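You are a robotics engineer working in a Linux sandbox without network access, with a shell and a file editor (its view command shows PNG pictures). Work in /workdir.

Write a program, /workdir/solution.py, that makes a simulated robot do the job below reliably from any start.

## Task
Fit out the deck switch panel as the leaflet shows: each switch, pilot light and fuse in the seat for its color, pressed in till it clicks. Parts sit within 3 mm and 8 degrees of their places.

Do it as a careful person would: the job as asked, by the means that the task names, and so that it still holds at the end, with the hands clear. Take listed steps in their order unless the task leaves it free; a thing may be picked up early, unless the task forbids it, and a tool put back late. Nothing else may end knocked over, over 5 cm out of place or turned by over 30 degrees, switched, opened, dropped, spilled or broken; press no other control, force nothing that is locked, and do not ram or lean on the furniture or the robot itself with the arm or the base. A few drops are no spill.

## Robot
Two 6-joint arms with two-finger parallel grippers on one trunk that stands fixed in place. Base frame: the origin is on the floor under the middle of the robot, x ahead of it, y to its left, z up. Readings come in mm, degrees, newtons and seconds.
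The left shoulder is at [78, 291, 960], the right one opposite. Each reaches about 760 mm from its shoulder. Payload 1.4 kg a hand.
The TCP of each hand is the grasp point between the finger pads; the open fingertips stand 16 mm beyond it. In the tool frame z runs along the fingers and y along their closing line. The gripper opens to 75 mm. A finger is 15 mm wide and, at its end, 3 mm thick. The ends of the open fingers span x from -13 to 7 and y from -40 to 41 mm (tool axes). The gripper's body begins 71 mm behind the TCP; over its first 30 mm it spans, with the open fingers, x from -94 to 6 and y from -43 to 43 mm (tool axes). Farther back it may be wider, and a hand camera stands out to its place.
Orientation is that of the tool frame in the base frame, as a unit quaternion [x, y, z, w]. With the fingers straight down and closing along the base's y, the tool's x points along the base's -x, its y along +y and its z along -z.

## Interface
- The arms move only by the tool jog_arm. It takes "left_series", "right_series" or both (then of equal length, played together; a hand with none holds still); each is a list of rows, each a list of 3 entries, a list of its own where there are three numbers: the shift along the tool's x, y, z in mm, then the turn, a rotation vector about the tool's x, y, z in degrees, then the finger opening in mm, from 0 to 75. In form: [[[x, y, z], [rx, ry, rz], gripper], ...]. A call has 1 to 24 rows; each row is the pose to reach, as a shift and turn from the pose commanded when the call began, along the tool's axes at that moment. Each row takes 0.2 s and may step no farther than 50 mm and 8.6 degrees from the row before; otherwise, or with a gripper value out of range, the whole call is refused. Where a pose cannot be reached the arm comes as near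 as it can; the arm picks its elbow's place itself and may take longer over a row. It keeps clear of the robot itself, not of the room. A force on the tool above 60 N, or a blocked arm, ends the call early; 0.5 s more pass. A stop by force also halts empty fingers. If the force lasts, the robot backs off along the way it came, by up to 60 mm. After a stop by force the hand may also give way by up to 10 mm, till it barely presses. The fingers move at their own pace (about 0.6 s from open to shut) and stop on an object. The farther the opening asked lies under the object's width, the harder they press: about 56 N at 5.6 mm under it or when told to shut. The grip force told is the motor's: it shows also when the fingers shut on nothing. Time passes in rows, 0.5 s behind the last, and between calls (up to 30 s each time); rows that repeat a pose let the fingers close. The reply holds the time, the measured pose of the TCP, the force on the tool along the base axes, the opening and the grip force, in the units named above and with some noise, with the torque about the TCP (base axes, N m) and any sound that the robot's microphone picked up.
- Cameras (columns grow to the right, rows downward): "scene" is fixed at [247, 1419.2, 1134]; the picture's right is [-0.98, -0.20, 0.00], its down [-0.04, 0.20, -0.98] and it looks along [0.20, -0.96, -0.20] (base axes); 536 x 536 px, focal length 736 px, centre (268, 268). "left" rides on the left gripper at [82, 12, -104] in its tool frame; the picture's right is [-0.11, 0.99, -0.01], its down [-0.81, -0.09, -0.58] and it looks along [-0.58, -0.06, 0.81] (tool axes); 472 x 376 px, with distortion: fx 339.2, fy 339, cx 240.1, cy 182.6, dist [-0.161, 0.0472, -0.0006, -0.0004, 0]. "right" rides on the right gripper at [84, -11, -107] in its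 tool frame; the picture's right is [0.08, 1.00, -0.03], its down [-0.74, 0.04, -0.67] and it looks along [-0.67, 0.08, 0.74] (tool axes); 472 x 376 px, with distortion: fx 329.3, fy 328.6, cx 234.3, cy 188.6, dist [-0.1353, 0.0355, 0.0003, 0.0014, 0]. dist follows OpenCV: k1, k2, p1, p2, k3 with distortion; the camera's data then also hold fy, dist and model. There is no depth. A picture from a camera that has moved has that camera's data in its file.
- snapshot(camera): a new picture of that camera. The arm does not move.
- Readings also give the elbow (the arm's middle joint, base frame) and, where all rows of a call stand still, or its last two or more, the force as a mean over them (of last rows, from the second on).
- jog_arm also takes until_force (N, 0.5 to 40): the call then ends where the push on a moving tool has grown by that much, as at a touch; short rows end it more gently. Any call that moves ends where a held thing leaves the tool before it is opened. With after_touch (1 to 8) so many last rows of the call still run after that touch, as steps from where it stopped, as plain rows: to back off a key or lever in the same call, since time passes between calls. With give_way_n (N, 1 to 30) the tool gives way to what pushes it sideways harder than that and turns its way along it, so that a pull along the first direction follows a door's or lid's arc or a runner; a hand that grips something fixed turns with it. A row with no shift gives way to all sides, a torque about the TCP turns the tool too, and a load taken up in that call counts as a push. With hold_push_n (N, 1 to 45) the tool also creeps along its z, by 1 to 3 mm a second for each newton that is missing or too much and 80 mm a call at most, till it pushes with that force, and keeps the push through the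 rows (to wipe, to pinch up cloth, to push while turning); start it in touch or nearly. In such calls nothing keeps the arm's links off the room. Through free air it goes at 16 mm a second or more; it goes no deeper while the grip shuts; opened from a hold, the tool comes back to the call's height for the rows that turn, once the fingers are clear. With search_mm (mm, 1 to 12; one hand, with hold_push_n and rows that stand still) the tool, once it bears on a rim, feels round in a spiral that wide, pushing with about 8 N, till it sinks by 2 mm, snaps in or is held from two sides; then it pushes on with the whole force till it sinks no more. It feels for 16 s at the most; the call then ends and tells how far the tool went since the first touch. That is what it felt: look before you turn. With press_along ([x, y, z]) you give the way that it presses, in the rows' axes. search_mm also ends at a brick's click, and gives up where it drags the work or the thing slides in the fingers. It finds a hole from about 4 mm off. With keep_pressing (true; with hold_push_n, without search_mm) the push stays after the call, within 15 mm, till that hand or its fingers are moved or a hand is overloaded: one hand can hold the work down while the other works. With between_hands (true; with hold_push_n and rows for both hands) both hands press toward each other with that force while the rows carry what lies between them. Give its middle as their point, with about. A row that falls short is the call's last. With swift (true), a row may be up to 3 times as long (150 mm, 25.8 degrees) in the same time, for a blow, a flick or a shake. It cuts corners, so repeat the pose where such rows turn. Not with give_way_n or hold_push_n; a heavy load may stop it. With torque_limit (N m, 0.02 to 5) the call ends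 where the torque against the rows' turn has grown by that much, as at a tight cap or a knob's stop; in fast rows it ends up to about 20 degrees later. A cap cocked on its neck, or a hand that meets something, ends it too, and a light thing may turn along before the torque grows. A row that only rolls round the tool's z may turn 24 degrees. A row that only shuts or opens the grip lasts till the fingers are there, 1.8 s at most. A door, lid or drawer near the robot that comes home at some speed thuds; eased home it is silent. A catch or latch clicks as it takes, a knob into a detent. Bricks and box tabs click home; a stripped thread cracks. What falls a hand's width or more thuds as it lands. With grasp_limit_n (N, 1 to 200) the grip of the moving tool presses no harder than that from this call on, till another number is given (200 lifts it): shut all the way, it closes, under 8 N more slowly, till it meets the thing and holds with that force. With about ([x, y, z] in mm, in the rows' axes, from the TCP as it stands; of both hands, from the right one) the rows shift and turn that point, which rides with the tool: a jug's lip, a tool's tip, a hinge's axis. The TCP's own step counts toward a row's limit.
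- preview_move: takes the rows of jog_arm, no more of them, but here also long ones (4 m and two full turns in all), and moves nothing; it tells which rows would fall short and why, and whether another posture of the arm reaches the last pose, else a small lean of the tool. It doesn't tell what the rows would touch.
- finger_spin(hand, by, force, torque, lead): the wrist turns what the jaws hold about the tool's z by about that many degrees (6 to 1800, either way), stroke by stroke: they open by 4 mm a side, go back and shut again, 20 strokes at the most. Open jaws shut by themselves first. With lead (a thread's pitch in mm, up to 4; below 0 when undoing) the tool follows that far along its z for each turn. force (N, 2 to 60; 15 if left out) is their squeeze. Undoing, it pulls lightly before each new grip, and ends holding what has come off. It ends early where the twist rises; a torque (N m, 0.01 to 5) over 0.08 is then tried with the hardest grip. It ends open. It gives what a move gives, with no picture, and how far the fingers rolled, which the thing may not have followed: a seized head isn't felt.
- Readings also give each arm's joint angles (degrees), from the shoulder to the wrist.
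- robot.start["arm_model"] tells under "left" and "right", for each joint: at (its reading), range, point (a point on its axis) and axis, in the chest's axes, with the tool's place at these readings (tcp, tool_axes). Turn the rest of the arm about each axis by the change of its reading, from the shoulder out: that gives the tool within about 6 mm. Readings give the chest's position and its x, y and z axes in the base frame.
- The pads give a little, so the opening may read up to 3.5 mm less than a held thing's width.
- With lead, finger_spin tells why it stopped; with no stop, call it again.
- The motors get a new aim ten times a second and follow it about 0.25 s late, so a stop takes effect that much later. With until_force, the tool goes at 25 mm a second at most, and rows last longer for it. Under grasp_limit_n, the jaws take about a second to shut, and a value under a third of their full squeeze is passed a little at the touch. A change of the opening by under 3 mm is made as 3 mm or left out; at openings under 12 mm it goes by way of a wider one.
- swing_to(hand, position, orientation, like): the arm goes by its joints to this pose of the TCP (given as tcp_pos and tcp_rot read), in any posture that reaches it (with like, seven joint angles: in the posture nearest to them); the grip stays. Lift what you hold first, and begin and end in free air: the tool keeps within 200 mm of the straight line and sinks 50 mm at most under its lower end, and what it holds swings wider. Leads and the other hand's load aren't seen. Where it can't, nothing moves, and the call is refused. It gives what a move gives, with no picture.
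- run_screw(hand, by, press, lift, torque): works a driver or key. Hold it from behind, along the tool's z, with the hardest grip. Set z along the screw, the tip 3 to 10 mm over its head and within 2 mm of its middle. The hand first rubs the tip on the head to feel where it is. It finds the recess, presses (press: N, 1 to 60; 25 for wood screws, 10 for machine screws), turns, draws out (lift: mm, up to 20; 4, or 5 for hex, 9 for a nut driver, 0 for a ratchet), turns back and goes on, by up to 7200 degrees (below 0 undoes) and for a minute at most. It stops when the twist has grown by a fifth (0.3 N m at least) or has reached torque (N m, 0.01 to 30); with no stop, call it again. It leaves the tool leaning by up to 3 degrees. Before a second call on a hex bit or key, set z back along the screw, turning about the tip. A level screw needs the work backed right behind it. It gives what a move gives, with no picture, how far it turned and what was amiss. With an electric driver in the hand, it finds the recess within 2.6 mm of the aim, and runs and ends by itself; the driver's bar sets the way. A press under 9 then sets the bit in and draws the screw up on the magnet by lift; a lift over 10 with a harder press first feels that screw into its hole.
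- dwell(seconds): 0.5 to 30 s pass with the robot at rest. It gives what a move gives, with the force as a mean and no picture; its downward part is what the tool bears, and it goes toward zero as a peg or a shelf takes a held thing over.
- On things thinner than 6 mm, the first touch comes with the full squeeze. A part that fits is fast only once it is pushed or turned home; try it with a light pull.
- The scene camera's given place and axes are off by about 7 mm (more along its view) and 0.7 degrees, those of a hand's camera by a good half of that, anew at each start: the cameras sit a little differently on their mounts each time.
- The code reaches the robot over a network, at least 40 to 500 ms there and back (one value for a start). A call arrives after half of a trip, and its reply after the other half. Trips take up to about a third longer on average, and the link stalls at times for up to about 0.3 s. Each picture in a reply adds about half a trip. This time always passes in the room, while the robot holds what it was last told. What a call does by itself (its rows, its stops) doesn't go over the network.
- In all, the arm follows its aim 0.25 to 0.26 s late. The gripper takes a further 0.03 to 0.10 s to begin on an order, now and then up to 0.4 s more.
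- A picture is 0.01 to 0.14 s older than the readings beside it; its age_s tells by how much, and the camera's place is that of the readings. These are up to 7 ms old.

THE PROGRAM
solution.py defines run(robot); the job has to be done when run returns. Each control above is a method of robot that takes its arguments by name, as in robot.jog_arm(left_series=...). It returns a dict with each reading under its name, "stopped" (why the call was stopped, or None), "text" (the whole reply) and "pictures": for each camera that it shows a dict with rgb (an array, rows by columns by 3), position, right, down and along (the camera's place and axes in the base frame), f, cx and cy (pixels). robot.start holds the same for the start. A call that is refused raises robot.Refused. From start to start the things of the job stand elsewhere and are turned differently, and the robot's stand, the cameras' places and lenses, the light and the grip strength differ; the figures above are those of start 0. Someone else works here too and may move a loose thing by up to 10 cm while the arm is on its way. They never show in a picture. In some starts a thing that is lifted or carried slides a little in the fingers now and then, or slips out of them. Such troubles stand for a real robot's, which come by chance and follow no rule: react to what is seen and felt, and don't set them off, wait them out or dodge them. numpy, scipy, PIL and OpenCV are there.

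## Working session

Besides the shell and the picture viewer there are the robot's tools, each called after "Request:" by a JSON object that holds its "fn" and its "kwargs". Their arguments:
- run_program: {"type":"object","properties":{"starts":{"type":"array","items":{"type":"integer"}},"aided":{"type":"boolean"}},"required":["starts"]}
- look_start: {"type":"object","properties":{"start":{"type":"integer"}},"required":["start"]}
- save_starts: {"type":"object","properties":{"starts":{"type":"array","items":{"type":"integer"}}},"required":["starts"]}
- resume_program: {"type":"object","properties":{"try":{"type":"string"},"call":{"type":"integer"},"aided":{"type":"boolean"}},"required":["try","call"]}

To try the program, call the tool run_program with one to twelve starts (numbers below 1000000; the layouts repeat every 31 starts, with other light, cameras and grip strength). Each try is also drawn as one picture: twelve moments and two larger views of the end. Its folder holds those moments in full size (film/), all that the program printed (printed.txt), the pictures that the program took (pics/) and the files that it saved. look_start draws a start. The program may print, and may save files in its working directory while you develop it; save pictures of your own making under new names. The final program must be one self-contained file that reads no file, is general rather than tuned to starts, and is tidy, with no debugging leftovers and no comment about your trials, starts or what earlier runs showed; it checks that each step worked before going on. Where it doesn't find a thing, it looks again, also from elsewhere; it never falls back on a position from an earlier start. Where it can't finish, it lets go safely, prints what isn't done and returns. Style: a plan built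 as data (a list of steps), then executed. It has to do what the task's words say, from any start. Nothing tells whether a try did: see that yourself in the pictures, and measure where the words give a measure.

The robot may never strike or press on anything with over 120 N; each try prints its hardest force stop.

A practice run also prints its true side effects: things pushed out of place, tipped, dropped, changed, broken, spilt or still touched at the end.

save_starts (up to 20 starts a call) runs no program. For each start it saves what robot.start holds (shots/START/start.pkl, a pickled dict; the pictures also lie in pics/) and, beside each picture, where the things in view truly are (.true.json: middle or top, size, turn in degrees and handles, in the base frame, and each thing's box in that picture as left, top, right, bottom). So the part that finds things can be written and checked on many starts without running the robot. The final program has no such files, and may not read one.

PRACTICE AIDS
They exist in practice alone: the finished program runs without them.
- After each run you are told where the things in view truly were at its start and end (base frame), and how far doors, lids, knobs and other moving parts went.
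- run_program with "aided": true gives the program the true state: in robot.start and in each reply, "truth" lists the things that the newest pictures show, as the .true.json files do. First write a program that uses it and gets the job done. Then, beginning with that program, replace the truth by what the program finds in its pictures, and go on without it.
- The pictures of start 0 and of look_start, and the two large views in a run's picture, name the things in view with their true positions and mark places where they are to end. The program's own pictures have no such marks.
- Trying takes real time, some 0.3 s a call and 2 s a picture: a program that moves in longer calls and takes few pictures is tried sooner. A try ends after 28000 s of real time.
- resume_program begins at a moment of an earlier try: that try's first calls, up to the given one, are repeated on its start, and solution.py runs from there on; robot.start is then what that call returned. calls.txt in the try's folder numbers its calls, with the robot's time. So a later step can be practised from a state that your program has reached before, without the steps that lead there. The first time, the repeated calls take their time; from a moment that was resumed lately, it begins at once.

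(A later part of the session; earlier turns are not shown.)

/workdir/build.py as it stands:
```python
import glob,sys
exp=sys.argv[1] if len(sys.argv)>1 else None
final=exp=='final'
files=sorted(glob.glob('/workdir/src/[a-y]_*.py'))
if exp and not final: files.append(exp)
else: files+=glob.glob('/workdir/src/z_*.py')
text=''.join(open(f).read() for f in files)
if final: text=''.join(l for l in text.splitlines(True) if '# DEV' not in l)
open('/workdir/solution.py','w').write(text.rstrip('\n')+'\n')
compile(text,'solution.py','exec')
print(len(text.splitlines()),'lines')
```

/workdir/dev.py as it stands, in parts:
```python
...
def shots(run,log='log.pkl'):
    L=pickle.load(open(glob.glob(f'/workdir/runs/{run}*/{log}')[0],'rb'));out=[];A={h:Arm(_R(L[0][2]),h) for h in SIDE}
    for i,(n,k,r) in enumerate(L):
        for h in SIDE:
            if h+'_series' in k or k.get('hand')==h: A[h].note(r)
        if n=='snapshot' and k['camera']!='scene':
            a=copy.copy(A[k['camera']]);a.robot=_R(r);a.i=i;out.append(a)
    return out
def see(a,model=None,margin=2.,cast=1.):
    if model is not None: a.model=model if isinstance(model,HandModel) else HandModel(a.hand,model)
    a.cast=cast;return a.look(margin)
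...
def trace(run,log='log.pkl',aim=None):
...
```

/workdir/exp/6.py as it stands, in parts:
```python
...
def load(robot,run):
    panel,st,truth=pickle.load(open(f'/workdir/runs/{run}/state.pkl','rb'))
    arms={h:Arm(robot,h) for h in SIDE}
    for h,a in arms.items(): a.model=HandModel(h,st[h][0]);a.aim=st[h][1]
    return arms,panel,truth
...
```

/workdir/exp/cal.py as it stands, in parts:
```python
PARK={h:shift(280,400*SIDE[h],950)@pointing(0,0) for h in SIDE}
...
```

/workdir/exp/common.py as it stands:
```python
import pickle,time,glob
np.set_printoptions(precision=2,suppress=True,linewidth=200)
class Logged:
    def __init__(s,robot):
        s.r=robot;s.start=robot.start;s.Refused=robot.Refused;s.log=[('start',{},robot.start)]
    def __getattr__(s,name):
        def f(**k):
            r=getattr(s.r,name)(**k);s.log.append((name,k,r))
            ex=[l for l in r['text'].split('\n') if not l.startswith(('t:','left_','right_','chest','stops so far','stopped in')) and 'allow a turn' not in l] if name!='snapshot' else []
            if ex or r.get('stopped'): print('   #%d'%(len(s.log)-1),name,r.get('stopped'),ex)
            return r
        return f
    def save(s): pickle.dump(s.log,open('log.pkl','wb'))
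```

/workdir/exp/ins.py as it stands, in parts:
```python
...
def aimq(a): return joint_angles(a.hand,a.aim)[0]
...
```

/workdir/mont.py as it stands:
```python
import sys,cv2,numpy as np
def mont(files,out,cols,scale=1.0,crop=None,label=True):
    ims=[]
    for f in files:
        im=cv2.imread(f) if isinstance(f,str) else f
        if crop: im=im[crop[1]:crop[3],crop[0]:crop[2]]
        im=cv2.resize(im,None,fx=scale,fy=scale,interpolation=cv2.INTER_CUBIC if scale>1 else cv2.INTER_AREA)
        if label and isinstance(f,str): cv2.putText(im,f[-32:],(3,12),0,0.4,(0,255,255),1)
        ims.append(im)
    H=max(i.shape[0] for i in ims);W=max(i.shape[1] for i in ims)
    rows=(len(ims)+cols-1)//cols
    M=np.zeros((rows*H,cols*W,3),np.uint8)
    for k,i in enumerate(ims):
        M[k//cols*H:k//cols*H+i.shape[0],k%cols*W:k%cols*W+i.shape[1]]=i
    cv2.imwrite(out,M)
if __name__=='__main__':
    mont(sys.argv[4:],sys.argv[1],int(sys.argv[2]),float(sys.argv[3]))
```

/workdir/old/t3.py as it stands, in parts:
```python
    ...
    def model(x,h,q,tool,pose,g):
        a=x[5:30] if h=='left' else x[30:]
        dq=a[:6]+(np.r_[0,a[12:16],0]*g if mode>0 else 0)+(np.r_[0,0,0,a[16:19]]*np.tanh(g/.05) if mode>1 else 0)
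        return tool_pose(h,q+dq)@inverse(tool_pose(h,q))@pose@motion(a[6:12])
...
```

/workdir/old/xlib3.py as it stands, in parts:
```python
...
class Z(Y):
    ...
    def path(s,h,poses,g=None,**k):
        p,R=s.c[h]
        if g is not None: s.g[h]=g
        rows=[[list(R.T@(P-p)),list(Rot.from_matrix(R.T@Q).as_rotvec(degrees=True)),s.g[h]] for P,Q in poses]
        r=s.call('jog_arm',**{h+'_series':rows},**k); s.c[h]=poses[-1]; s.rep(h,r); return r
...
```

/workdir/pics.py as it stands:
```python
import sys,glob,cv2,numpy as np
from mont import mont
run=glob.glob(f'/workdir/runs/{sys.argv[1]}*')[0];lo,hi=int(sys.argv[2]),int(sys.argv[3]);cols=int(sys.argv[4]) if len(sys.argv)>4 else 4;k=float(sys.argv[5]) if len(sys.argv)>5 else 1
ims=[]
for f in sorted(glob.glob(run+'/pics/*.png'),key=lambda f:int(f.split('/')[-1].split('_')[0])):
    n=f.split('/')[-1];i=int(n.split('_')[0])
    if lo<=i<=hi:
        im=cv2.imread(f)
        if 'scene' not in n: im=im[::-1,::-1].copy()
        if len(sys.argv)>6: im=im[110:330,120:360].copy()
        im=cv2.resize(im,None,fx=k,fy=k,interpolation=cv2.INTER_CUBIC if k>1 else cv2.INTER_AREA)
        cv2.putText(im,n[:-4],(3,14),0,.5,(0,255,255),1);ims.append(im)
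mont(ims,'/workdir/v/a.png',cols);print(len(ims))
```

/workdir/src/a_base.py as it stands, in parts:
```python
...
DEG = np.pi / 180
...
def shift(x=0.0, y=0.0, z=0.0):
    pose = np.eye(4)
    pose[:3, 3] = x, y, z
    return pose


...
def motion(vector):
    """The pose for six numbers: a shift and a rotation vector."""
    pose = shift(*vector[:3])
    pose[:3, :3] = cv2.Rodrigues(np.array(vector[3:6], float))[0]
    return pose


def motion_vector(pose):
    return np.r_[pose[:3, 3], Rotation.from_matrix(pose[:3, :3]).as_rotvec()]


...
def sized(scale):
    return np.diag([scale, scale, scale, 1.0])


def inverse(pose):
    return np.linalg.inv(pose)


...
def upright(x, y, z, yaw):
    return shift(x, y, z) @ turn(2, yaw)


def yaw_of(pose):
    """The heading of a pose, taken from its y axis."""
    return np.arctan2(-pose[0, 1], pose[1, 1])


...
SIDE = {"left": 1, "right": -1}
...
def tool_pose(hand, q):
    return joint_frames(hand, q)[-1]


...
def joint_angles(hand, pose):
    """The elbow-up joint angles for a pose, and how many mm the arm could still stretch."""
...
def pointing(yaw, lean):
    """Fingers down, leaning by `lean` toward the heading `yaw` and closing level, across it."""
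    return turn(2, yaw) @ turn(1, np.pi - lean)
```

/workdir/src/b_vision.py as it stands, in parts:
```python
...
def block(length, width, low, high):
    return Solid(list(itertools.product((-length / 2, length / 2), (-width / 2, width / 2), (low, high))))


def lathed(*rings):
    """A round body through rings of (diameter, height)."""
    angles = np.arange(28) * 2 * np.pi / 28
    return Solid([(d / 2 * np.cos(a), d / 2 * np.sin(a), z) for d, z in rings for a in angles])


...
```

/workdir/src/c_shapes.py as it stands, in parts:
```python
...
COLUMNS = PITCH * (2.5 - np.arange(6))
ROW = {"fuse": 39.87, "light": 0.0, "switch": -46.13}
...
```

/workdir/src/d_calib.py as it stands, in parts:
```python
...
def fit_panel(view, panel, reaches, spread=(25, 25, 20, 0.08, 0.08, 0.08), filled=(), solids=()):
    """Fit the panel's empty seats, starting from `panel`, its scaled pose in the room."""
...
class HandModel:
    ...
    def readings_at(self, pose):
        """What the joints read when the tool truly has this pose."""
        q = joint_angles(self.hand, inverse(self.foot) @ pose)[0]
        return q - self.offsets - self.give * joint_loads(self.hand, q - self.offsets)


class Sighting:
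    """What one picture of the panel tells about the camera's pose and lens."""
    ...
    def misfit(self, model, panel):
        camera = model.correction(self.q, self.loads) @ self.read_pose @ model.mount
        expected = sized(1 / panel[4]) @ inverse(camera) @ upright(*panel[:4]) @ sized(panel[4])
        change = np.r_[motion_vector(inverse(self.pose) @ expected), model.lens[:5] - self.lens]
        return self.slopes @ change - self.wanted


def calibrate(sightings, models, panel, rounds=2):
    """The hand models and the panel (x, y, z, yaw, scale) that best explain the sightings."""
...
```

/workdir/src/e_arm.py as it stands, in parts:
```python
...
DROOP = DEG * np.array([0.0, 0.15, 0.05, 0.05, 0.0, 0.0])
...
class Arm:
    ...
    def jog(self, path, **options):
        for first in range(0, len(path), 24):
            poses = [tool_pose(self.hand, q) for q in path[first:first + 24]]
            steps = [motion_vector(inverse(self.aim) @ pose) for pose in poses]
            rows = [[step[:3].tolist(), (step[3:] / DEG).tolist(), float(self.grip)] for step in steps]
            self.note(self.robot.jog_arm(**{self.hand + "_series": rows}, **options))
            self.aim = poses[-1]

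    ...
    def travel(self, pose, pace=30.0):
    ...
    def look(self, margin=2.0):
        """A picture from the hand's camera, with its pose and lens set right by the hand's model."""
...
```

View /workdir/v/a.png

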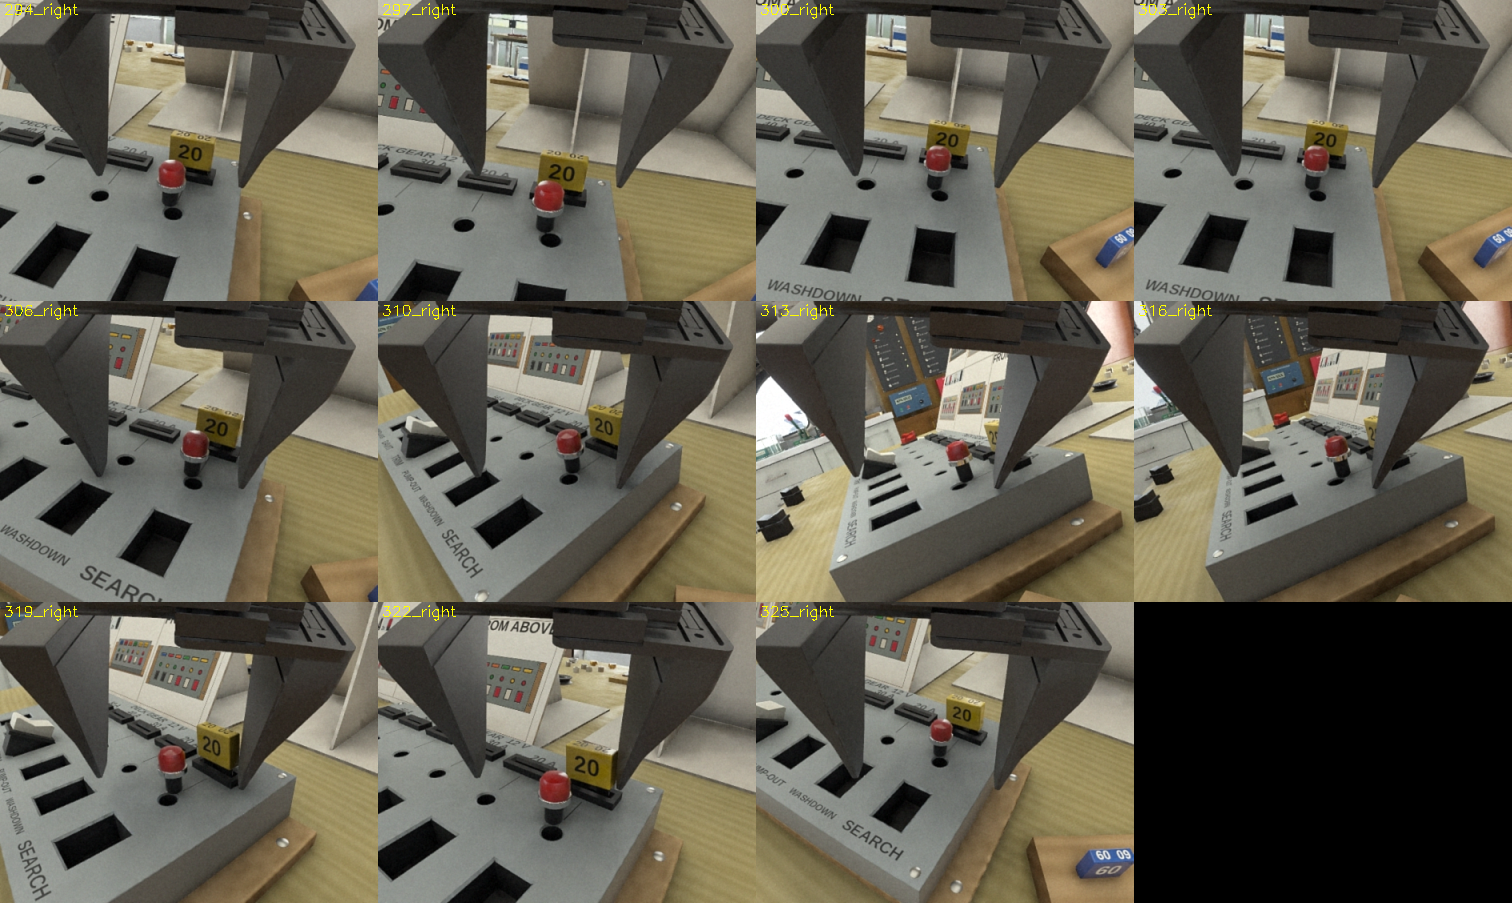

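```bash
cd /workdir && cat > t22.py <<'E'
exec(open('dev.py').read())
panel,st,_=pickle.load(open('runs/014_start5/state.pkl','rb'));sc=panel[4]
for h in SIDE: a=st[h][0];print('    ',a[:11]/DEG,a[11:14],a[14:17]/DEG,a[17:21],a[22:])
sol=[(lathed((20,0),(20,30)),shift(8,COLUMNS[5]+5)),(block(12,32,0,32),shift(ROW['fuse'],COLUMNS[5])),(block(40,28,0,26),shift(ROW['switch'],COLUMNS[2]))]
for run in('017','018'):
  for a in shots(run):
    v=see(a,st[a.hand][0]);P=upright(*panel[:4])@sized(sc);B=inverse(v.pose)@P
    f=max((fit_panel(v,P@shift(y=y),(10,6,4,2,2),(5,5,5,.02,.02,.02),[('fuse',5),('switch',2)],[(s,B@T,1) for s,T in sol]) for y in (0,-6)),key=lambda f:f.matched)
    g=motion_vector(inverse(B)@f.pose);c=motion_vector(inverse(a.read_tool)@v.read_pose)
    print(run,'%.2f'%f.share,f.seen,g[:3],g[3:]/DEG,a.q/DEG,'%.1f'%a.play,c[:3])
E
python t22.py
```

```text
     [ 0.24 -0.3  -0.44  3.03  1.76 -0.01  0.11  0.05  0.05  0.39  0.15] [-1.71  1.41 -3.75] [0.11 0.5  0.4 ] [ 0.45  0.65 -0.33 -0.03] [-1.37  1.08 -0.06]
     [-0.15 -0.65  0.42 -2.23 -1.51  0.26  0.13  0.06  0.06  0.09  0.52] [-2.3  -0.7  -6.84] [-0.1  -0.28 -0.15] [ 0.57 -0.31 -0.86  0.75] [ 1.37 -1.08  0.06]
017 0.99 150 [ 0.06 -0.97 -0.51] [-0.25 -0.05 -0.04] [27.14 66.54 33.44 57.12 98.68 15.43] 1.0 [  85.5    -7.9  -104.28]
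017 0.95 109 [-0.83 -0.04 -1.08] [-0.31 -0.14 -0.19] [ 28.96  57.13  54.62  38.11 107.23  23.69] -1.0 [  85.54   -7.87 -104.3 ]
017 1.00 214 [-0.99  0.34 -0.49] [-0.12  0.09  0.08] [ 30.07  53.6   59.51  46.61 103.41  27.19] -1.0 [  85.33   -7.82 -104.47]
017 0.98 189 [-0.9   0.24 -0.21] [-0.07  0.16  0.04] [ 32.72  46.35  83.49  21.1  109.48  27.11] -1.0 [  85.59   -8.13 -104.38]
017 0.92 221 [-0.8   0.17 -0.56] [-0.06  0.    0.01] [27.14 41.46 95.    6.92 92.79  1.4 ] 1.0 [  85.81   -7.85 -104.32]
017 0.90 207 [-0.99 -0.39 -1.41] [-0.07  0.04  0.03] [ 21.75  41.6   96.73   3.82  76.   -18.  ] 1.0 [  85.85   -7.84 -104.3 ]
017 0.73 260 [-1.22  0.52 -1.61] [0.06 0.03 0.48] [ 16.08  45.61  90.59   8.88  57.54 -37.71] 1.0 [  85.64   -7.87 -104.5 ]
017 0.94 295 [-0.17  0.31 -1.11] [-0.03 -0.06  0.04] [ 18.36  44.92  79.89  26.98  63.4  -39.9 ] -1.0 [  85.55   -7.93 -104.36]
017 0.96 261 [-0.64  0.25 -1.4 ] [-0.05  0.03 -0.03] [ 24.99  50.57  66.91  30.74  80.11 -17.2 ] -1.0 [  85.44   -8.11 -104.48]
017 0.96 195 [-0.59 -0.16 -0.94] [-0.17 -0.12 -0.21] [27.21 47.46 75.97 15.89 92.68  1.1 ] -1.0 [  85.62   -7.89 -104.32]
017 0.98 263 [ 0.14 -3.86  2.42] [-0.09 -0.23 -0.23] [26.5  68.65 27.07 70.98 91.8   1.48] 1.0 [  85.59   -7.64 -104.45]
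018 0.99 172 [-0.28 -7.11  2.38] [-0.15 -0.45 -0.5 ] [27.23 81.1   7.8  74.69 98.9  15.39] 1.0 [  85.79   -7.9  -104.46]
018 0.94 136 [-0.13 -6.75  2.24] [-0.19 -0.44 -0.6 ] [ 28.69  81.25   7.77  71.49 106.5   23.21] -1.0 [  85.6    -7.83 -104.47]
018 0.98 185 [-0.49 -6.2   2.71] [-0.06 -0.3  -0.46] [ 29.79  81.25   7.76  77.87 105.03  26.93] -1.0 [  85.42   -7.86 -104.42]
018 0.98 186 [-0.49 -6.21  2.72] [-0.06 -0.3  -0.46] [ 29.79  81.25   7.76  77.87 105.03  26.93] -1.0 [  85.42   -7.86 -104.42]
018 0.98 189 [-0.88 -7.34  1.96] [-0.09 -0.25 -0.43] [28.44 82.62  7.74 75.95 96.78  8.52] 1.0 [  85.76   -7.9  -104.4 ]
018 0.94 200 [ 1.12 -7.93  1.19] [-0.04 -0.53 -0.47] [ 22.6   82.31   7.72  79.34  75.   -18.5 ] 1.0 [  85.51   -8.1  -104.32]
018 0.90 271 [ 1.73 -7.54  0.1 ] [-0.21 -0.76 -0.5 ] [ 15.19  83.73   7.7   84.88  50.71 -46.81] 1.0 [  85.7    -8.02 -104.38]
018 0.92 300 [ 2.51 -8.62  0.91] [-0.28 -0.78 -0.67] [ 17.17  82.98   7.68  84.78  56.42 -45.5 ] -1.0 [  85.53   -7.7  -104.32]
018 0.97 198 [ 0.05 -5.87  3.28] [ 0.16 -0.5  -0.48] [ 23.84  82.16   7.71  75.07  77.91 -21.59] -1.0 [  85.5    -7.73 -104.2 ]
018 0.96 208 [ 0.3  -6.72  2.97] [-0.06 -0.52 -0.59] [26.73 82.17  7.7  69.24 89.91 -2.81] -1.0 [  85.59   -8.01 -104.47]
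018 0.97 155 [-0.12 -6.38  4.39] [ 0.07 -0.45 -0.41] [27.23 80.66  7.79 84.41 92.72  1.46] -0.3 [  85.48   -7.65 -104.36]
```

```bash
cd /workdir && cat > t23.py <<'E'
exec(open('dev.py').read())
OUT={}
for s in(5,2,8):
  panel,st,_=pickle.load(open(f'runs/014_start{s}/state.pkl','rb'));sc=panel[4];R=[]
  for a in shots(f'014_start{s}')[:38]:
    v=see(a,st[a.hand][0]);P=upright(*panel[:4])@sized(sc);B=inverse(v.pose)@P
    f=max((fit_panel(v,P@shift(y=y),(10,6,4,2,2),(5,5,5,.02,.02,.02)) for y in (0,-6,6)),key=lambda f:f.matched)
    g=motion_vector(inverse(B)@f.pose);R.append((a.hand,a.q[2],a.i,f.share,f.seen,g,a.q,a.play))
  for r in sorted(R):
    if np.linalg.norm(r[5][:3])>1.3 or r[1]<48*DEG: print(s,r[0][0],r[2],'%.2f'%r[3],r[4],r[5][:3].round(1),(r[5][3:]/DEG).round(1),(r[6]/DEG).round(0),'%.0f'%r[7])
E
python t23.py; python - <<'E'
import pickle
L=pickle.load(open(f'/workdir/runs/017_start5/log.pkl','rb'))
for i,(n,k,r) in enumerate(L[-7:]):
    if n!='snapshot': print(i,n,r['t'],r['right_tcp_pos'],r['right_contact_force'],r['right_moment'],r['right_joint angles'],r['chest position'],r['chest axes'])
E
```

```text
5 l 17 0.98 363 [ 0.2 -0.7 -0.3] [-0.1  0.  -0.1] [ 28.  58.  46.  63.  77. -46.] -1
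5 l 34 0.97 364 [1.3 1.9 0.2] [-0.  -0.1  0.5] [ 40.  61.  49.  54. 115.  60.] -1
5 l 32 0.94 304 [6.2 9.6 0.3] [ 0.4 -0.7  1.2] [ 38.  50.  71.  45. 111.  44.] -1
5 l 28 0.98 59 [6.2 5.  0.1] [ 0.3 -1.1  0. ] [ 21.  52.  73.  50.  43. -41.] 1
5 l 30 0.93 254 [ 6.5 12.2  0.7] [ 0.8 -0.5  1.1] [ 25.  31. 116.  -6.  66.   0.] -1
5 r 58 0.99 425 [ 1.1 -3.4  3.1] [-0.1  0.1 -0.4] [ 47.  74.  27.  63. 134.  64.] -1
5 r 61 0.96 457 [ 0.4  0.3 -0.7] [0.1 0.  0.1] [ 19.  61.  39.  64.  67. -52.] 1
5 r 87 0.93 351 [ 0.3  0.9 -0.5] [ 0.2  0.  -0. ] [ 30.  68.  39.  39.  61. -36.] -1
5 r 77 0.99 353 [0.1 0.2 0.1] [ 0. -0. -0.] [ 38.  61.  41.  51.  85. -12.] -1
5 r 52 0.99 474 [ 0.2 -0.2 -0.4] [-0.  -0.   0.1] [38. 53. 44. 68. 96. 22.] -1
5 r 71 0.97 343 [-0.1  0.6  0.7] [0.1 0.2 0.2] [ 46.  57.  45.  69. 102.  44.] -1
5 r 69 0.99 312 [-0.4  0.4 -0.3] [-0.1  0.1 -0.2] [ 41.  65.  46.  33. 119.  30.] 1
5 r 67 0.95 481 [-0.8  0.1  1. ] [ 0.   0.3 -0.1] [ 58.  53.  66.  33. 128.  47.] -1
5 r 65 0.92 516 [-0.  -0.4 -1.5] [-0.  0. -0.] [ 17.  42.  87.  24.  54. -49.] 1
2 l 9 0.94 472 [-0.2 -0.7  1.1] [-0.1  0.4 -0.1] [ 42.  69.  35.  83. 134.  99.] -1
2 l 20 0.99 330 [ 0.2  0.  -0.5] [-0.3  0.  -0. ] [ 17.  64.  35.  63.  66. -51.] 1
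2 l 25 0.96 326 [-0.4 -0.4 -0.5] [-0.1  0.2 -0.1] [18. 62. 45. 73. 90. 96.] 1
2 l 39 0.95 492 [-0.  -0.9  1.8] [-0.4  0.3  0.1] [ 52.  54.  57.  61. 134.  76.] -1
2 r 53 0.97 420 [-1.3 -3.3  0.8] [-0.1 -0.3 -0.1] [41. 67. 17. 82. 97. 25.] -1
2 r 57 0.93 516 [ 1.6 -3.8  2.3] [-0.  -0.4 -0.4] [ 19.  71.  24.  61.  52. -51.] 1
2 r 68 0.99 347 [ 0.4 -2.6  2.2] [ 0.  -0.2 -0.5] [38. 75. 25. 36. 96.  5.] 1
2 r 74 0.99 417 [0.3 0.3 0.2] [-0.1 -0.  -0.1] [ 46.  70.  29.  59. 109.  36.] -1
2 r 88 0.99 482 [ 0.5  0.8 -1.5] [-0.   0.   0.1] [34. 61. 40. 51. 92.  4.] 1
2 r 78 0.96 461 [ 0.1  1.1 -1.9] [ 0.   0.1 -0. ] [ 28.  62.  50.  26.  72. -20.] 1
2 r 82 0.92 470 [-0.3  0.6 -1.4] [-0.   0.2  0.1] [ 23.  44.  85.  12.  68. -24.] 1
8 l 14 0.98 403 [-0.  -0.3 -0.4] [-0.1  0.  -0.1] [ 13.  64.  42.  66.  76. -61.] -1
8 l 21 0.98 328 [-0.6 -0.7 -0.3] [ 0.1  0.1 -0. ] [18. 64. 43. 72. 89. 68.] 1
8 l 43 0.95 421 [ 3.2  2.6 -0.1] [ 0.3 -0.6  0.1] [  8.  40.  96.  18.  55. -29.] 1
8 r 50 0.99 426 [0.9 1.1 0.2] [ 0.  -0.1  0.2] [42. 68. 15. 82. 97. 26.] -1
8 r 57 0.91 516 [-0.2 -0.1 -2.4] [0.  0.  0.1] [ 20.  64.  41.  47.  50. -47.] 1
8 r 67 0.99 461 [-0.3 -0.3  0.3] [ 0.2 -0.1  0.1] [ 34.  60.  44.  46.  78. -14.] 1
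8 r 85 0.97 488 [-0.5 -0.2  0.1] [ 0.1 -0.1  0. ] [45. 59. 46. 45. 97. 18.] -1
8 r 54 0.99 508 [-0.2  0.1  0.1] [-0.1  0.3 -0. ] [ 57.  60.  47.  60. 132.  76.] -1
8 r 83 0.96 516 [ 1.1 -0.4 -0.6] [ 0.   0.1 -0.1] [ 36.  21. 118.  -5.  93.   8.] -1
1 jog_arm 289.3 [574.8, -43.1, 842.8] [2.0, 0.8, -0.5] [-0.03, 0.04, 0.05] [27.2, 47.5, 0.0, 76.0, 15.9, 92.7, 1.1] [0.1, 0.0, 959.9] [[1.0, 0.0, 0.0], [0.0, 1.0, 0.0], [0.0, 0.0, 1.0]]
2 jog_arm 290.3 [574.8, -43.1, 842.8] [2.3, 1.3, 0.1] [-0.04, 0.04, 0.06] [27.2, 47.5, 0.0, 76.0, 15.9, 92.7, 1.1] [0.1, 0.0, 959.9] [[1.0, 0.0, 0.0], [0.0, 1.0, 0.0], [0.0, 0.0, 1.0]]
4 jog_arm 292.8 [534.5, -68.0, 847.4] [-2.4, -1.4, -0.5] [-0.03, 0.0, -0.01] [26.5, 68.7, 0.0, 27.1, 71.0, 91.8, 1.5] [0.1, 0.0, 959.9] [[1.0, 0.0, 0.0], [0.0, 1.0, 0.0], [0.0, 0.0, 1.0]]
5 jog_arm 293.8 [534.5, -68.0, 847.4] [-3.5, -0.4, -0.8] [-0.01, -0.02, -0.01] [26.5, 68.7, 0.0, 27.1, 71.0, 91.8, 1.5] [0.1, 0.0, 959.9] [[1.0, 0.0, 0.0], [0.0, 1.0, 0.0], [0.0, 0.0, 1.0]]
```

```bash
cd /workdir && cat > exp/m7.py <<'E'
def run(robot):
    robot=Logged(robot)
    try:
        arms,panel,truth=load(robot,'014_start5');sc=panel[4];P=upright(*panel[:4])@sized(sc)
        for h,p,yaw in(('right',(535,-68,847),25),('left',(550,110,847),-20)):
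            a=arms[h];a.travel(shift(400,150*SIDE[h],900)@pointing(0,0))
            leans=np.arange(0,40,.05);j3=np.array([a.model.readings_at(shift(*p)@pointing(yaw*DEG,l*DEG))[2]/DEG for l in leans])
            for j in (70,50,40,35,31,28,25,22,25,28,31,35,40,50,70,27,70):
                T=shift(*p)@pointing(yaw*DEG,leans[np.abs(j3-j).argmin()]*DEG);a.travel(T);a.jog([aimq(a)]*2);v=a.look();B=inverse(v.pose)@P
                f=max((fit_panel(v,P@shift(y=y),(10,6,4,2,2),(5,5,5,.02,.02,.02)) for y in (0,-6,6)),key=lambda f:f.matched);g=motion_vector(inverse(B)@f.pose)
                print(h[0],g[:3].round(1),(g[3:]/DEG).round(1),(a.q/DEG).round(1),'%.0f'%a.play)
            a.travel(shift(400,150*SIDE[h],900)@pointing(0,0));a.travel(PARK[h])
    finally:
        robot.save()
E
cat exp/common.py exp/cal.py exp/ins.py exp/m7.py > exp/7.py; python build.py exp/7.py
```

```text
935 lines
```

Request:
{"fn": "resume_program", "kwargs": {"try": "014_start5", "call": 117}}

```text
start 5: the program ran to its end; ended at 353 s after 108 calls; force stops 0; side effects: none; picture: runs/019_start5/film.png
truly, at the start (base frame, mm): rocker switch middle [335.0, 312.0, 760.0], turned 57.0 degrees; pilot light middle [423.0, -326.0, 762.0], turned -153.0 degrees; fuse middle [539.0, -176.0, 766.0], turned -60.0 degrees; rocker switch middle [353.0, 151.0, 760.0], turned 80.0 degrees; pilot light middle [387.0, -264.0, 762.0], turned 177.0 degrees; fuse middle [611.0, -299.0, 766.0], turned 120.0 degrees; rocker switch middle [497.0, 363.0, 760.0], turned -115.0 degrees; pilot light middle [432.0, -238.0, 762.0], turned 0.0 degrees; fuse middle [530.0, -264.0, 766.0], turned -60.0 degrees; rocker switch middle [584.0, 391.0, 760.0], turned -68.0 degrees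; pilot light middle [504.0, -361.0, 762.0], turned -34.0 degrees; fuse middle [566.0, -325.0, 766.0], turned 120.0 degrees; pilot light middle [468.0, -299.0, 762.0], turned -17.0 degrees; fuse middle [494.0, -202.0, 766.0], turned 120.0 degrees; rocker switch middle [596.0, 468.0, 760.0], turned -117.0 degrees; pilot light middle [458.0, -387.0, 762.0], turned -22.0 degrees
truly, at the end (base frame, mm): rocker switch middle [335.0, 312.0, 760.0], turned 57.0 degrees; pilot light middle [423.0, -326.0, 762.0], turned -153.0 degrees; fuse middle [539.0, -176.0, 766.0], turned -60.0 degrees; rocker switch middle [353.0, 151.0, 760.0], turned 80.0 degrees; pilot light middle [387.0, -264.0, 762.0], turned 177.0 degrees; fuse middle [611.0, -299.0, 766.0], turned 120.0 degrees; rocker switch middle [497.0, 363.0, 760.0], turned -115.0 degrees; pilot light middle [432.0, -238.0, 762.0], turned 0.0 degrees; fuse middle [530.0, -264.0, 766.0], turned -60.0 degrees; rocker switch middle [584.0, 391.0, 760.0], turned -68.0 degrees; pilot light middle [504.0, -361.0, 762.0], turned -34.0 degrees; fuse middle [566.0, -325.0, 766.0], turned 120.0 degrees; rocker switch middle [606.0, 305.0, 760.0], turned -95.0 degrees; pilot light middle [468.0, -299.0, 762.0], turned -17.0 degrees; fuse middle [494.0, -202.0, 766.0], turned 120.0 degrees; rocker switch middle [596.0, 468.0, 760.0], turned -117.0 degrees
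r [-0.9 -0.3 -1.5] [-0.2  0.   0. ] [26.6 47.  69.8 35.2 92.4  1. ] -1
r [-0.7 -0.2 -1.3] [-0.1  0.1  0.1] [26.2 56.  51.  53.3 91.8  0.5] 1
r [-0.7  0.1 -1. ] [-0.2  0.1  0.1] [26.5 61.1 40.8 61.4 91.9  1.1] -1
r [-0.1 -0.7 -0.7] [-0.1  0.1  0.1] [26.1 64.3 34.4 65.8 91.8  0.9] 1
r [-0.1 -1.5  0.3] [-0.1 -0.   0. ] [26.3 65.6 31.9 67.6 91.9  0.9] -1
r [-0.5 -2.5  1.3] [-0.1 -0.2 -0. ] [26.1 67.4 28.3 69.9 91.8  0.8] 1
r [ 1.1 -5.6  2.4] [-0.1 -0.3 -0.4] [26.4 68.6 26.1 71.5 91.8  0.9] -1
r [ 2.  -7.9  2.7] [-0.2 -0.4 -0.6] [26.  69.4 24.4 72.6 91.9  0.6] 1
r [ 1.1 -4.5  2.5] [-0.1 -0.3 -0.4] [26.6 68.8 27.  70.8 91.8  1. ] -1
r [ 1.6 -4.7  2.1] [-0.1 -0.3 -0.3] [26.1 67.5 28.5 69.8 91.8  0.9] 1
r [ 1.1 -2.8  1. ] [-0.1 -0.2 -0.2] [26.6 66.4 30.8 68.2 91.8  0.8] -1
r [ 0.  -0.4 -0.4] [-0.1 -0.   0. ] [26.1 64.7 34.3 65.7 91.7  0.8] 1
r [-0.6  0.1 -0.4] [-0.1 -0.   0.1] [26.5 61.7 40.2 61.4 92.1  0.9] -1
r [-1.1 -0.  -0.7] [-0.1  0.   0.1] [26.2 57.2 49.1 54.1 91.9  0.9] 1
r [-0.8 -0.3 -0.9] [-0.2 -0.   0. ] [26.7 47.1 69.8 35.1 92.6  0.7] -1
r [ 0.6 -5.3  1.6] [-0.1 -0.1 -0.4] [25.9 67.4 26.8 70.4 91.7  0.9] 1
r [-0.6 -0.3 -0.8] [-0.2 -0.1  0. ] [26.6 47.  70.4 35.5 92.4  0.8] -1
l [-0.5  1.3 -1.1] [ 0.1 -0.   0.1] [20.9 46.4 69.2 36.5 89.1  1.2] 1
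l [-1.  -0.9 -0.8] [-0.   0.1 -0.1] [21.2 56.2 49.7 54.4 88.5  1.3] -1
l [ 1.5 -0.1 -0.3] [ 0.1 -0.  -0.1] [20.9 61.7 39.1 62.4 88.5  1.1] 1
l [ 2.7 -2.2  0.5] [-0.  -0.2 -0.3] [21.2 64.  34.5 65.7 88.5  1.3] -1
l [ 4.2 -2.   1.3] [ 0.  -0.3 -0.2] [21.  65.5 31.7 67.7 88.6  1.2] 1
l [ 5.7 -2.5  1.7] [-0.  -0.3 -0.3] [21.1 66.8 28.9 69.8 88.3  1.2] -0
l [ 6.8 -3.2  2.7] [ 0.1 -0.5 -0.4] [20.9 69.3 25.7 71.8 88.6  1.1] 1
l [ 7.  -5.6  2.8] [-0.1 -0.5 -0.5] [21.2 69.9 23.2 73.6 88.2  1.2] -1
l [ 7.4 -3.3  3.1] [ 0.  -0.6 -0.4] [20.9 69.4 24.3 72.1 88.5  1.2] 1
l [ 6.4 -4.6  3.1] [-0.  -0.5 -0.5] [21.2 68.8 25.7 71.2 88.4  1.3] -1
l [ 4.9 -2.1  2.1] [ 0.1 -0.4 -0.3] [20.8 66.1 30.8 68.3 88.6  1.2] 1
l [ 2.8 -2.5  1.6] [-0.1 -0.2 -0.3] [21.1 64.  34.9 65.5 88.3  1.3] -1
l [ 0.7 -1.1  0.7] [ 0.1 -0.1 -0.2] [20.8 61.6 39.8 62.1 88.7  1.3] 1
l [-0.2 -1.   0.4] [-0.  -0.1 -0.2] [21.2 56.7 49.4 54.7 88.4  1.3] -1
l [-0.1  1.2  0.2] [ 0.1 -0.1  0.1] [20.9 46.  70.4 35.6 89.   1.2] 1
l [ 5.1 -4.2  1.7] [-0.  -0.3 -0.4] [21.3 67.4 27.8 70.1 88.2  1.1] -1
l [-0.   1.1  0.1] [ 0.1 -0.1  0.1] [20.9 46.  70.5 35.9 88.9  1.3] 1
```

```bash
cd /workdir && head -12 runs/019*/printed.txt
```

```text
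r [-0.9 -0.3 -1.5] [-0.2  0.   0. ] [26.6 47.  69.8 35.2 92.4  1. ] -1
r [-0.7 -0.2 -1.3] [-0.1  0.1  0.1] [26.2 56.  51.  53.3 91.8  0.5] 1
r [-0.7  0.1 -1. ] [-0.2  0.1  0.1] [26.5 61.1 40.8 61.4 91.9  1.1] -1
r [-0.1 -0.7 -0.7] [-0.1  0.1  0.1] [26.1 64.3 34.4 65.8 91.8  0.9] 1
r [-0.1 -1.5  0.3] [-0.1 -0.   0. ] [26.3 65.6 31.9 67.6 91.9  0.9] -1
r [-0.5 -2.5  1.3] [-0.1 -0.2 -0. ] [26.1 67.4 28.3 69.9 91.8  0.8] 1
r [ 1.1 -5.6  2.4] [-0.1 -0.3 -0.4] [26.4 68.6 26.1 71.5 91.8  0.9] -1
r [ 2.  -7.9  2.7] [-0.2 -0.4 -0.6] [26.  69.4 24.4 72.6 91.9  0.6] 1
r [ 1.1 -4.5  2.5] [-0.1 -0.3 -0.4] [26.6 68.8 27.  70.8 91.8  1. ] -1
r [ 1.6 -4.7  2.1] [-0.1 -0.3 -0.3] [26.1 67.5 28.5 69.8 91.8  0.9] 1
r [ 1.1 -2.8  1. ] [-0.1 -0.2 -0.2] [26.6 66.4 30.8 68.2 91.8  0.8] -1
r [ 0.  -0.4 -0.4] [-0.1 -0.   0. ] [26.1 64.7 34.3 65.7 91.7  0.8] 1
```

```bash
cd /workdir && cat > t24.py <<'E'
exec(open('dev.py').read())
import os
if not os.path.exists('sg2.pkl'):
  SG={}
  for s in(5,2,8):
    panel,st,_=pickle.load(open(f'runs/014_start{s}/state.pkl','rb'));sc=panel[4];sg=[]
    for a in shots(f'014_start{s}')[:38]+(shots('017')[:]+shots('019') if s==5 else []):
      v=see(a,st[a.hand][0]);P=upright(*panel[:4])@sized(sc)
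      if a.q[2]<44*DEG: continue
      f=max((fit_panel(v,P@shift(y=y),(10,6,4,2,2)) for y in (0,-6,6)),key=lambda f:f.matched)
      if f.share>.8 and f.matched>80: x=Sighting(a.hand,v,f);x.i=a.i;sg.append(x)
    SG[s]=(sg,panel,st)
  pickle.dump(SG,open('sg2.pkl','wb'))
SG=pickle.load(open('sg2.pkl','rb'))
H0=HandModel
class H1(H0):
    USUAL=np.r_[H0.USUAL,0,0];SPREAD=np.r_[H0.SPREAD,.7*DEG,.7*DEG]
    def __init__(s,hand,values=USUAL):
        H0.__init__(s,hand,values[:25]);s.values=values;c=shift(480,200*SIDE[hand],800)
        s.foot=c@motion([0,0,0,*values[25:],0])@inverse(c)@s.foot
M={}
for s,(sg,panel,st) in SG.items():
  for HandModel in (H0,H1):
    m={h:HandModel(h,np.r_[st[h][0],np.zeros(len(HandModel.USUAL)-25)]) for h in SIDE}
    m,p=calibrate(sg,m,panel,6);chi=np.array([np.linalg.norm(x.misfit(m[x.hand],p)) for x in sg])
    print(s,p,np.percentile(chi,[25,50,75,90]),[(x.i,int(c)) for x,c in zip(sg,chi) if c>7])
    for h in SIDE: a=m[h].values;print('    ',a[:11]/DEG,a[11:14],a[22:25],a[25:]/DEG)
  M[s]=m
  tr=trace(f'014_start{s}')
  for h in SIDE:
    for k in(-1,0,.5,1,1.5):
      F=motion(k*motion_vector(m[h].foot));D=[];prev=None
      for i,hh,n,qc,qm,T,r in tr:
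        if hh!=h: continue
        c=joint_angles(h,F@tool_pose(h,qc))[0];q=joint_angles(h,F@T)[0]
        if prev is not None and qm[2]>48*DEG and n<24: D.append(np.where(np.abs(q-prev)>4*DEG,(c-q+DROOP)*np.sign(q-prev),np.nan))
        prev=q
      print('   ',h,k,np.nanmean(D,0)/DEG,np.nanstd(D,0)/DEG)
E
python t24.py
```

```text
5 [548.93  56.94 784.46   0.     0.95] [2.59 3.2  4.07 5.53] [(30, 38), (32, 30), (34, 8)]
     [ 0.26 -0.33 -0.55  3.21  1.75  0.07  0.15  0.05  0.04  0.35  0.12] [-1.64  2.38 -3.67] [-1.17  1.15  0.33] []
     [-0.08 -0.31  0.4  -2.28 -1.56  0.33  0.13  0.03  0.06  0.11  0.65] [-2.36 -0.43 -5.98] [ 1.17 -1.15 -0.35] []
5 [547.69  56.64 783.04   0.     0.95] [2.2  2.69 3.38 4.81] [(30, 38), (32, 31), (34, 8)]
     [ 0.3   0.03 -0.65  3.36  1.67  0.11  0.15  0.06  0.05  0.34  0.29] [-1.57  3.41 -3.61] [-1.38  0.04 -0.33] [-0.14 -0.69]
     [-0.1   0.38  0.18 -2.23 -1.82  0.54  0.12  0.05  0.07  0.17  0.77] [-2.78  0.09 -5.69] [ 1.38 -0.04  0.32] [ 0.1  -1.08]
    left -1 [-0.4   1.02  0.57 -0.28  2.2   0.74] [1.76 0.73 0.47 4.91 6.48 1.84]
    left 0 [-0.06  1.04  0.65 -0.22  2.19  0.74] [1.14 0.76 0.51 5.04 6.46 1.82]
    left 0.5 [-0.06  1.05  0.69 -0.24  2.19  0.74] [1.14 0.77 0.54 5.18 6.45 1.81]
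    left 1 [-0.06  1.06  0.72 -0.22  2.19  0.76] [1.13 0.79 0.57 5.18 6.44 1.84]
    left 1.5 [-0.06  1.08  0.77 -0.22  2.19  0.76] [1.12 0.81 0.61 5.33 6.42 1.83]
    right -1 [0.25 0.73 0.52 0.58 0.47 0.47] [0.07 0.28 0.35 0.25 0.15 0.12]
    right 0 [0.26 0.7  0.5  0.62 0.48 0.46] [0.07 0.28 0.33 0.18 0.15 0.14]
    right 0.5 [0.27 0.7  0.48 0.61 0.48 0.47] [0.07 0.28 0.32 0.18 0.15 0.14]
    right 1 [0.27 0.7  0.46 0.61 0.49 0.47] [0.07 0.28 0.32 0.17 0.15 0.14]
    right 1.5 [0.28 0.7  0.45 0.59 0.49 0.48] [0.07 0.28 0.31 0.17 0.15 0.14]
2 [566.13 103.74 785.3    0.08   0.97] [2.52 2.97 3.86 5.69] [(39, 8)]
     [-0.05 -0.44  0.09 -0.95  0.16  0.54  0.13  0.05  0.06  0.29  0.24] [-2.37  0.51 -1.  ] [0.47 1.04 0.35] []
     [ 0.09  0.07 -0.1  -2.42  0.17  0.33  0.11  0.04  0.04  0.19  0.42] [-4.63  0.02 -4.71] [-0.47 -1.04 -0.36] []
2 [564.74 103.45 784.4    0.08   0.97] [1.93 2.36 3.12 5.02] []
     [ 0.04  0.29 -0.01 -0.7  -0.06  0.71  0.12  0.06  0.05  0.27  0.5 ] [-2.    1.84 -1.1 ] [ 0.14 -0.12  0.08] [ 0.05 -1.22]
     [ 0.08  0.1  -0.14 -2.23 -0.14  0.59  0.11  0.04  0.06  0.22  0.51] [-4.91  1.08 -4.87] [-0.13  0.12 -0.09] [-0.18 -0.66]
    left -1 [0.26 0.74 0.52 0.52 0.4  0.3 ] [0.07 0.18 0.3  0.24 0.14 0.14]
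    left 0 [0.27 0.74 0.51 0.51 0.41 0.3 ] [0.07 0.17 0.27 0.24 0.14 0.14]
    left 0.5 [0.28 0.75 0.51 0.5  0.41 0.3 ] [0.07 0.17 0.27 0.23 0.14 0.14]
    left 1 [0.28 0.75 0.51 0.5  0.41 0.31] [0.07 0.17 0.26 0.22 0.14 0.14]
    left 1.5 [0.28 0.75 0.53 0.5  0.42 0.31] [0.07 0.16 0.23 0.22 0.14 0.14]
    right -1 [0.28 0.79 0.56 0.48 0.66 0.35] [0.08 0.23 0.31 0.19 0.13 0.09]
    right 0 [0.29 0.78 0.5  0.47 0.67 0.35] [0.08 0.21 0.27 0.19 0.12 0.09]
    right 0.5 [0.3  0.78 0.48 0.46 0.68 0.36] [0.08 0.2  0.26 0.19 0.12 0.1 ]
    right 1 [0.3  0.77 0.46 0.4  0.69 0.36] [0.08 0.2  0.24 0.26 0.12 0.1 ]
    right 1.5 [0.31 0.77 0.44 0.4  0.69 0.36] [0.08 0.19 0.23 0.24 0.12 0.1 ]
8 [561.13 113.79 774.16   0.07   0.98] [2.52 3.56 4.65 5.46] [(43, 11), (63, 7)]
     [ 0.33 -0.41  0.73 -0.33  0.94  1.66  0.15  0.03  0.03  0.3   0.21] [-0.49 -0.34 -0.62] [0.23 0.43 0.85] []
     [ 0.39 -0.79  0.44 -0.09  1.89 -3.31  0.12  0.06  0.06  0.22  0.38] [-0.99  0.63 -8.2 ] [-0.23 -0.43 -0.85] []
8 [560.09 113.09 773.87   0.07   0.98] [2.43 3.04 3.83 4.65] [(43, 12), (63, 7)]
     [ 0.36  0.17  0.6  -0.12  0.82  1.7   0.15  0.04  0.04  0.27  0.42] [-0.25  1.44 -0.8 ] [ 0.16 -0.96  0.6 ] [-0.07 -0.95]
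     [ 0.4  -0.16  0.33  0.1   1.6  -3.03  0.12  0.07  0.07  0.2   0.51] [-1.36  2.06 -8.14] [-0.16  0.96 -0.6 ] [ 0.21 -1.09]
    left -1 [0.29 0.79 0.51 0.46 0.09 0.64] [0.08 0.17 0.42 0.26 1.58 0.83]
    left 0 [0.29 0.79 0.52 0.47 0.1  0.64] [0.08 0.18 0.42 0.26 1.57 0.82]
    left 0.5 [0.29 0.79 0.52 0.47 0.1  0.64] [0.08 0.18 0.42 0.26 1.57 0.82]
    left 1 [0.29 0.8  0.53 0.4  0.1  0.63] [0.08 0.18 0.42 0.39 1.56 0.81]
    left 1.5 [0.29 0.8  0.53 0.41 0.11 0.63] [0.08 0.18 0.42 0.39 1.56 0.81]
    right -1 [0.25 0.81 0.53 0.4  0.43 0.41] [0.06 0.22 0.32 0.31 0.14 0.14]
    right 0 [0.25 0.82 0.55 0.4  0.43 0.41] [0.06 0.22 0.34 0.33 0.14 0.13]
    right 0.5 [0.25 0.83 0.56 0.41 0.44 0.41] [0.06 0.22 0.36 0.34 0.14 0.13]
    right 1 [0.24 0.84 0.58 0.41 0.44 0.41] [0.06 0.23 0.36 0.35 0.14 0.13]
    right 1.5 [0.24 0.88 0.59 0.41 0.44 0.4 ] [0.06 0.26 0.38 0.36 0.14 0.13]
```

```bash
cd /workdir && cat > t25.py <<'E'
exec(open('dev.py').read())
for s in(5,8):
  panel=pickle.load(open(f'runs/014_start{s}/state.pkl','rb'))[0]
  for i,hh,n,qc,qm,T,r in trace(f'014_start{s}'):
    if np.abs(qc-qm).max()>2*DEG and n<24: C=tool_pose(hh,qc);print(s,i,hh,n,(qc/DEG).round(0),((qm-qc)/DEG).round(1),(C[:3,3]-panel[:3]).round(0),(T[:3,3]-C[:3,3]).round(0),round(yaw_of(C)/DEG),round(np.arccos(-C[2,2])/DEG),r[hh+'_contact_force'],r[hh+'_moment'])
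E
python t25.py; ls runs/014_start5/film; python pics.py 014_start5 30 44 4 .8
```

```text
5 27 left 7 [ 18.  54.  70.  24.  51. -48.] [ 3.2 -1.2  3.1 25.8 -7.8  6.6] [25. -4. 42.] [-132.   -7.   -9.] -76 49 [-18.4, 3.1, 10.0] [0.11, 0.21, 0.05]
5 29 left 15 [ 19.  30. 115. -14.  85.  -4.] [  5.7   1.1   0.7   8.1 -18.1   4. ] [-28.  68.  51.] [-82. -75. -22.] -26 50 [-11.2, -11.7, 1.9] [-0.17, 0.19, -0.13]
5 31 left 15 [ 34.  54.  70.  25. 125.  49.] [  4.5  -3.8   1.7  19.8 -14.7  -4.9] [ 16. -13.  32.] [-105.  -22.   -7.] 24 45 [-22.4, 0.7, 13.0] [-0.51, 0.22, -0.83]
5 57 right 23 [ 47.  75.  24.  65. 134.  64.] [-0.1 -1.6  2.5 -1.4 -0.4 -0.4] [-36.  -1.  47.] [-0. -0.  3.] -25 46 [0.0, -0.9, -0.6] [0.06, 0.02, 0.02]
8 42 left 7 [  6.  40.  95.   6.  61. -33.] [ 1.6  0.2  1.1 12.8 -6.   4.4] [12. 70. 52.] [-66. -24. -20.] -49 47 [-8.3, -1.6, 6.7] [0.12, 0.17, 0.22]
00_0s.png
01_24s.png
02_39s.png
03_63s.png
04_74s.png
05_93s.png
06_110s.png
07_138s.png
08_160s.png
09_192s.png
10_216s.png
11_242s.png
5
```

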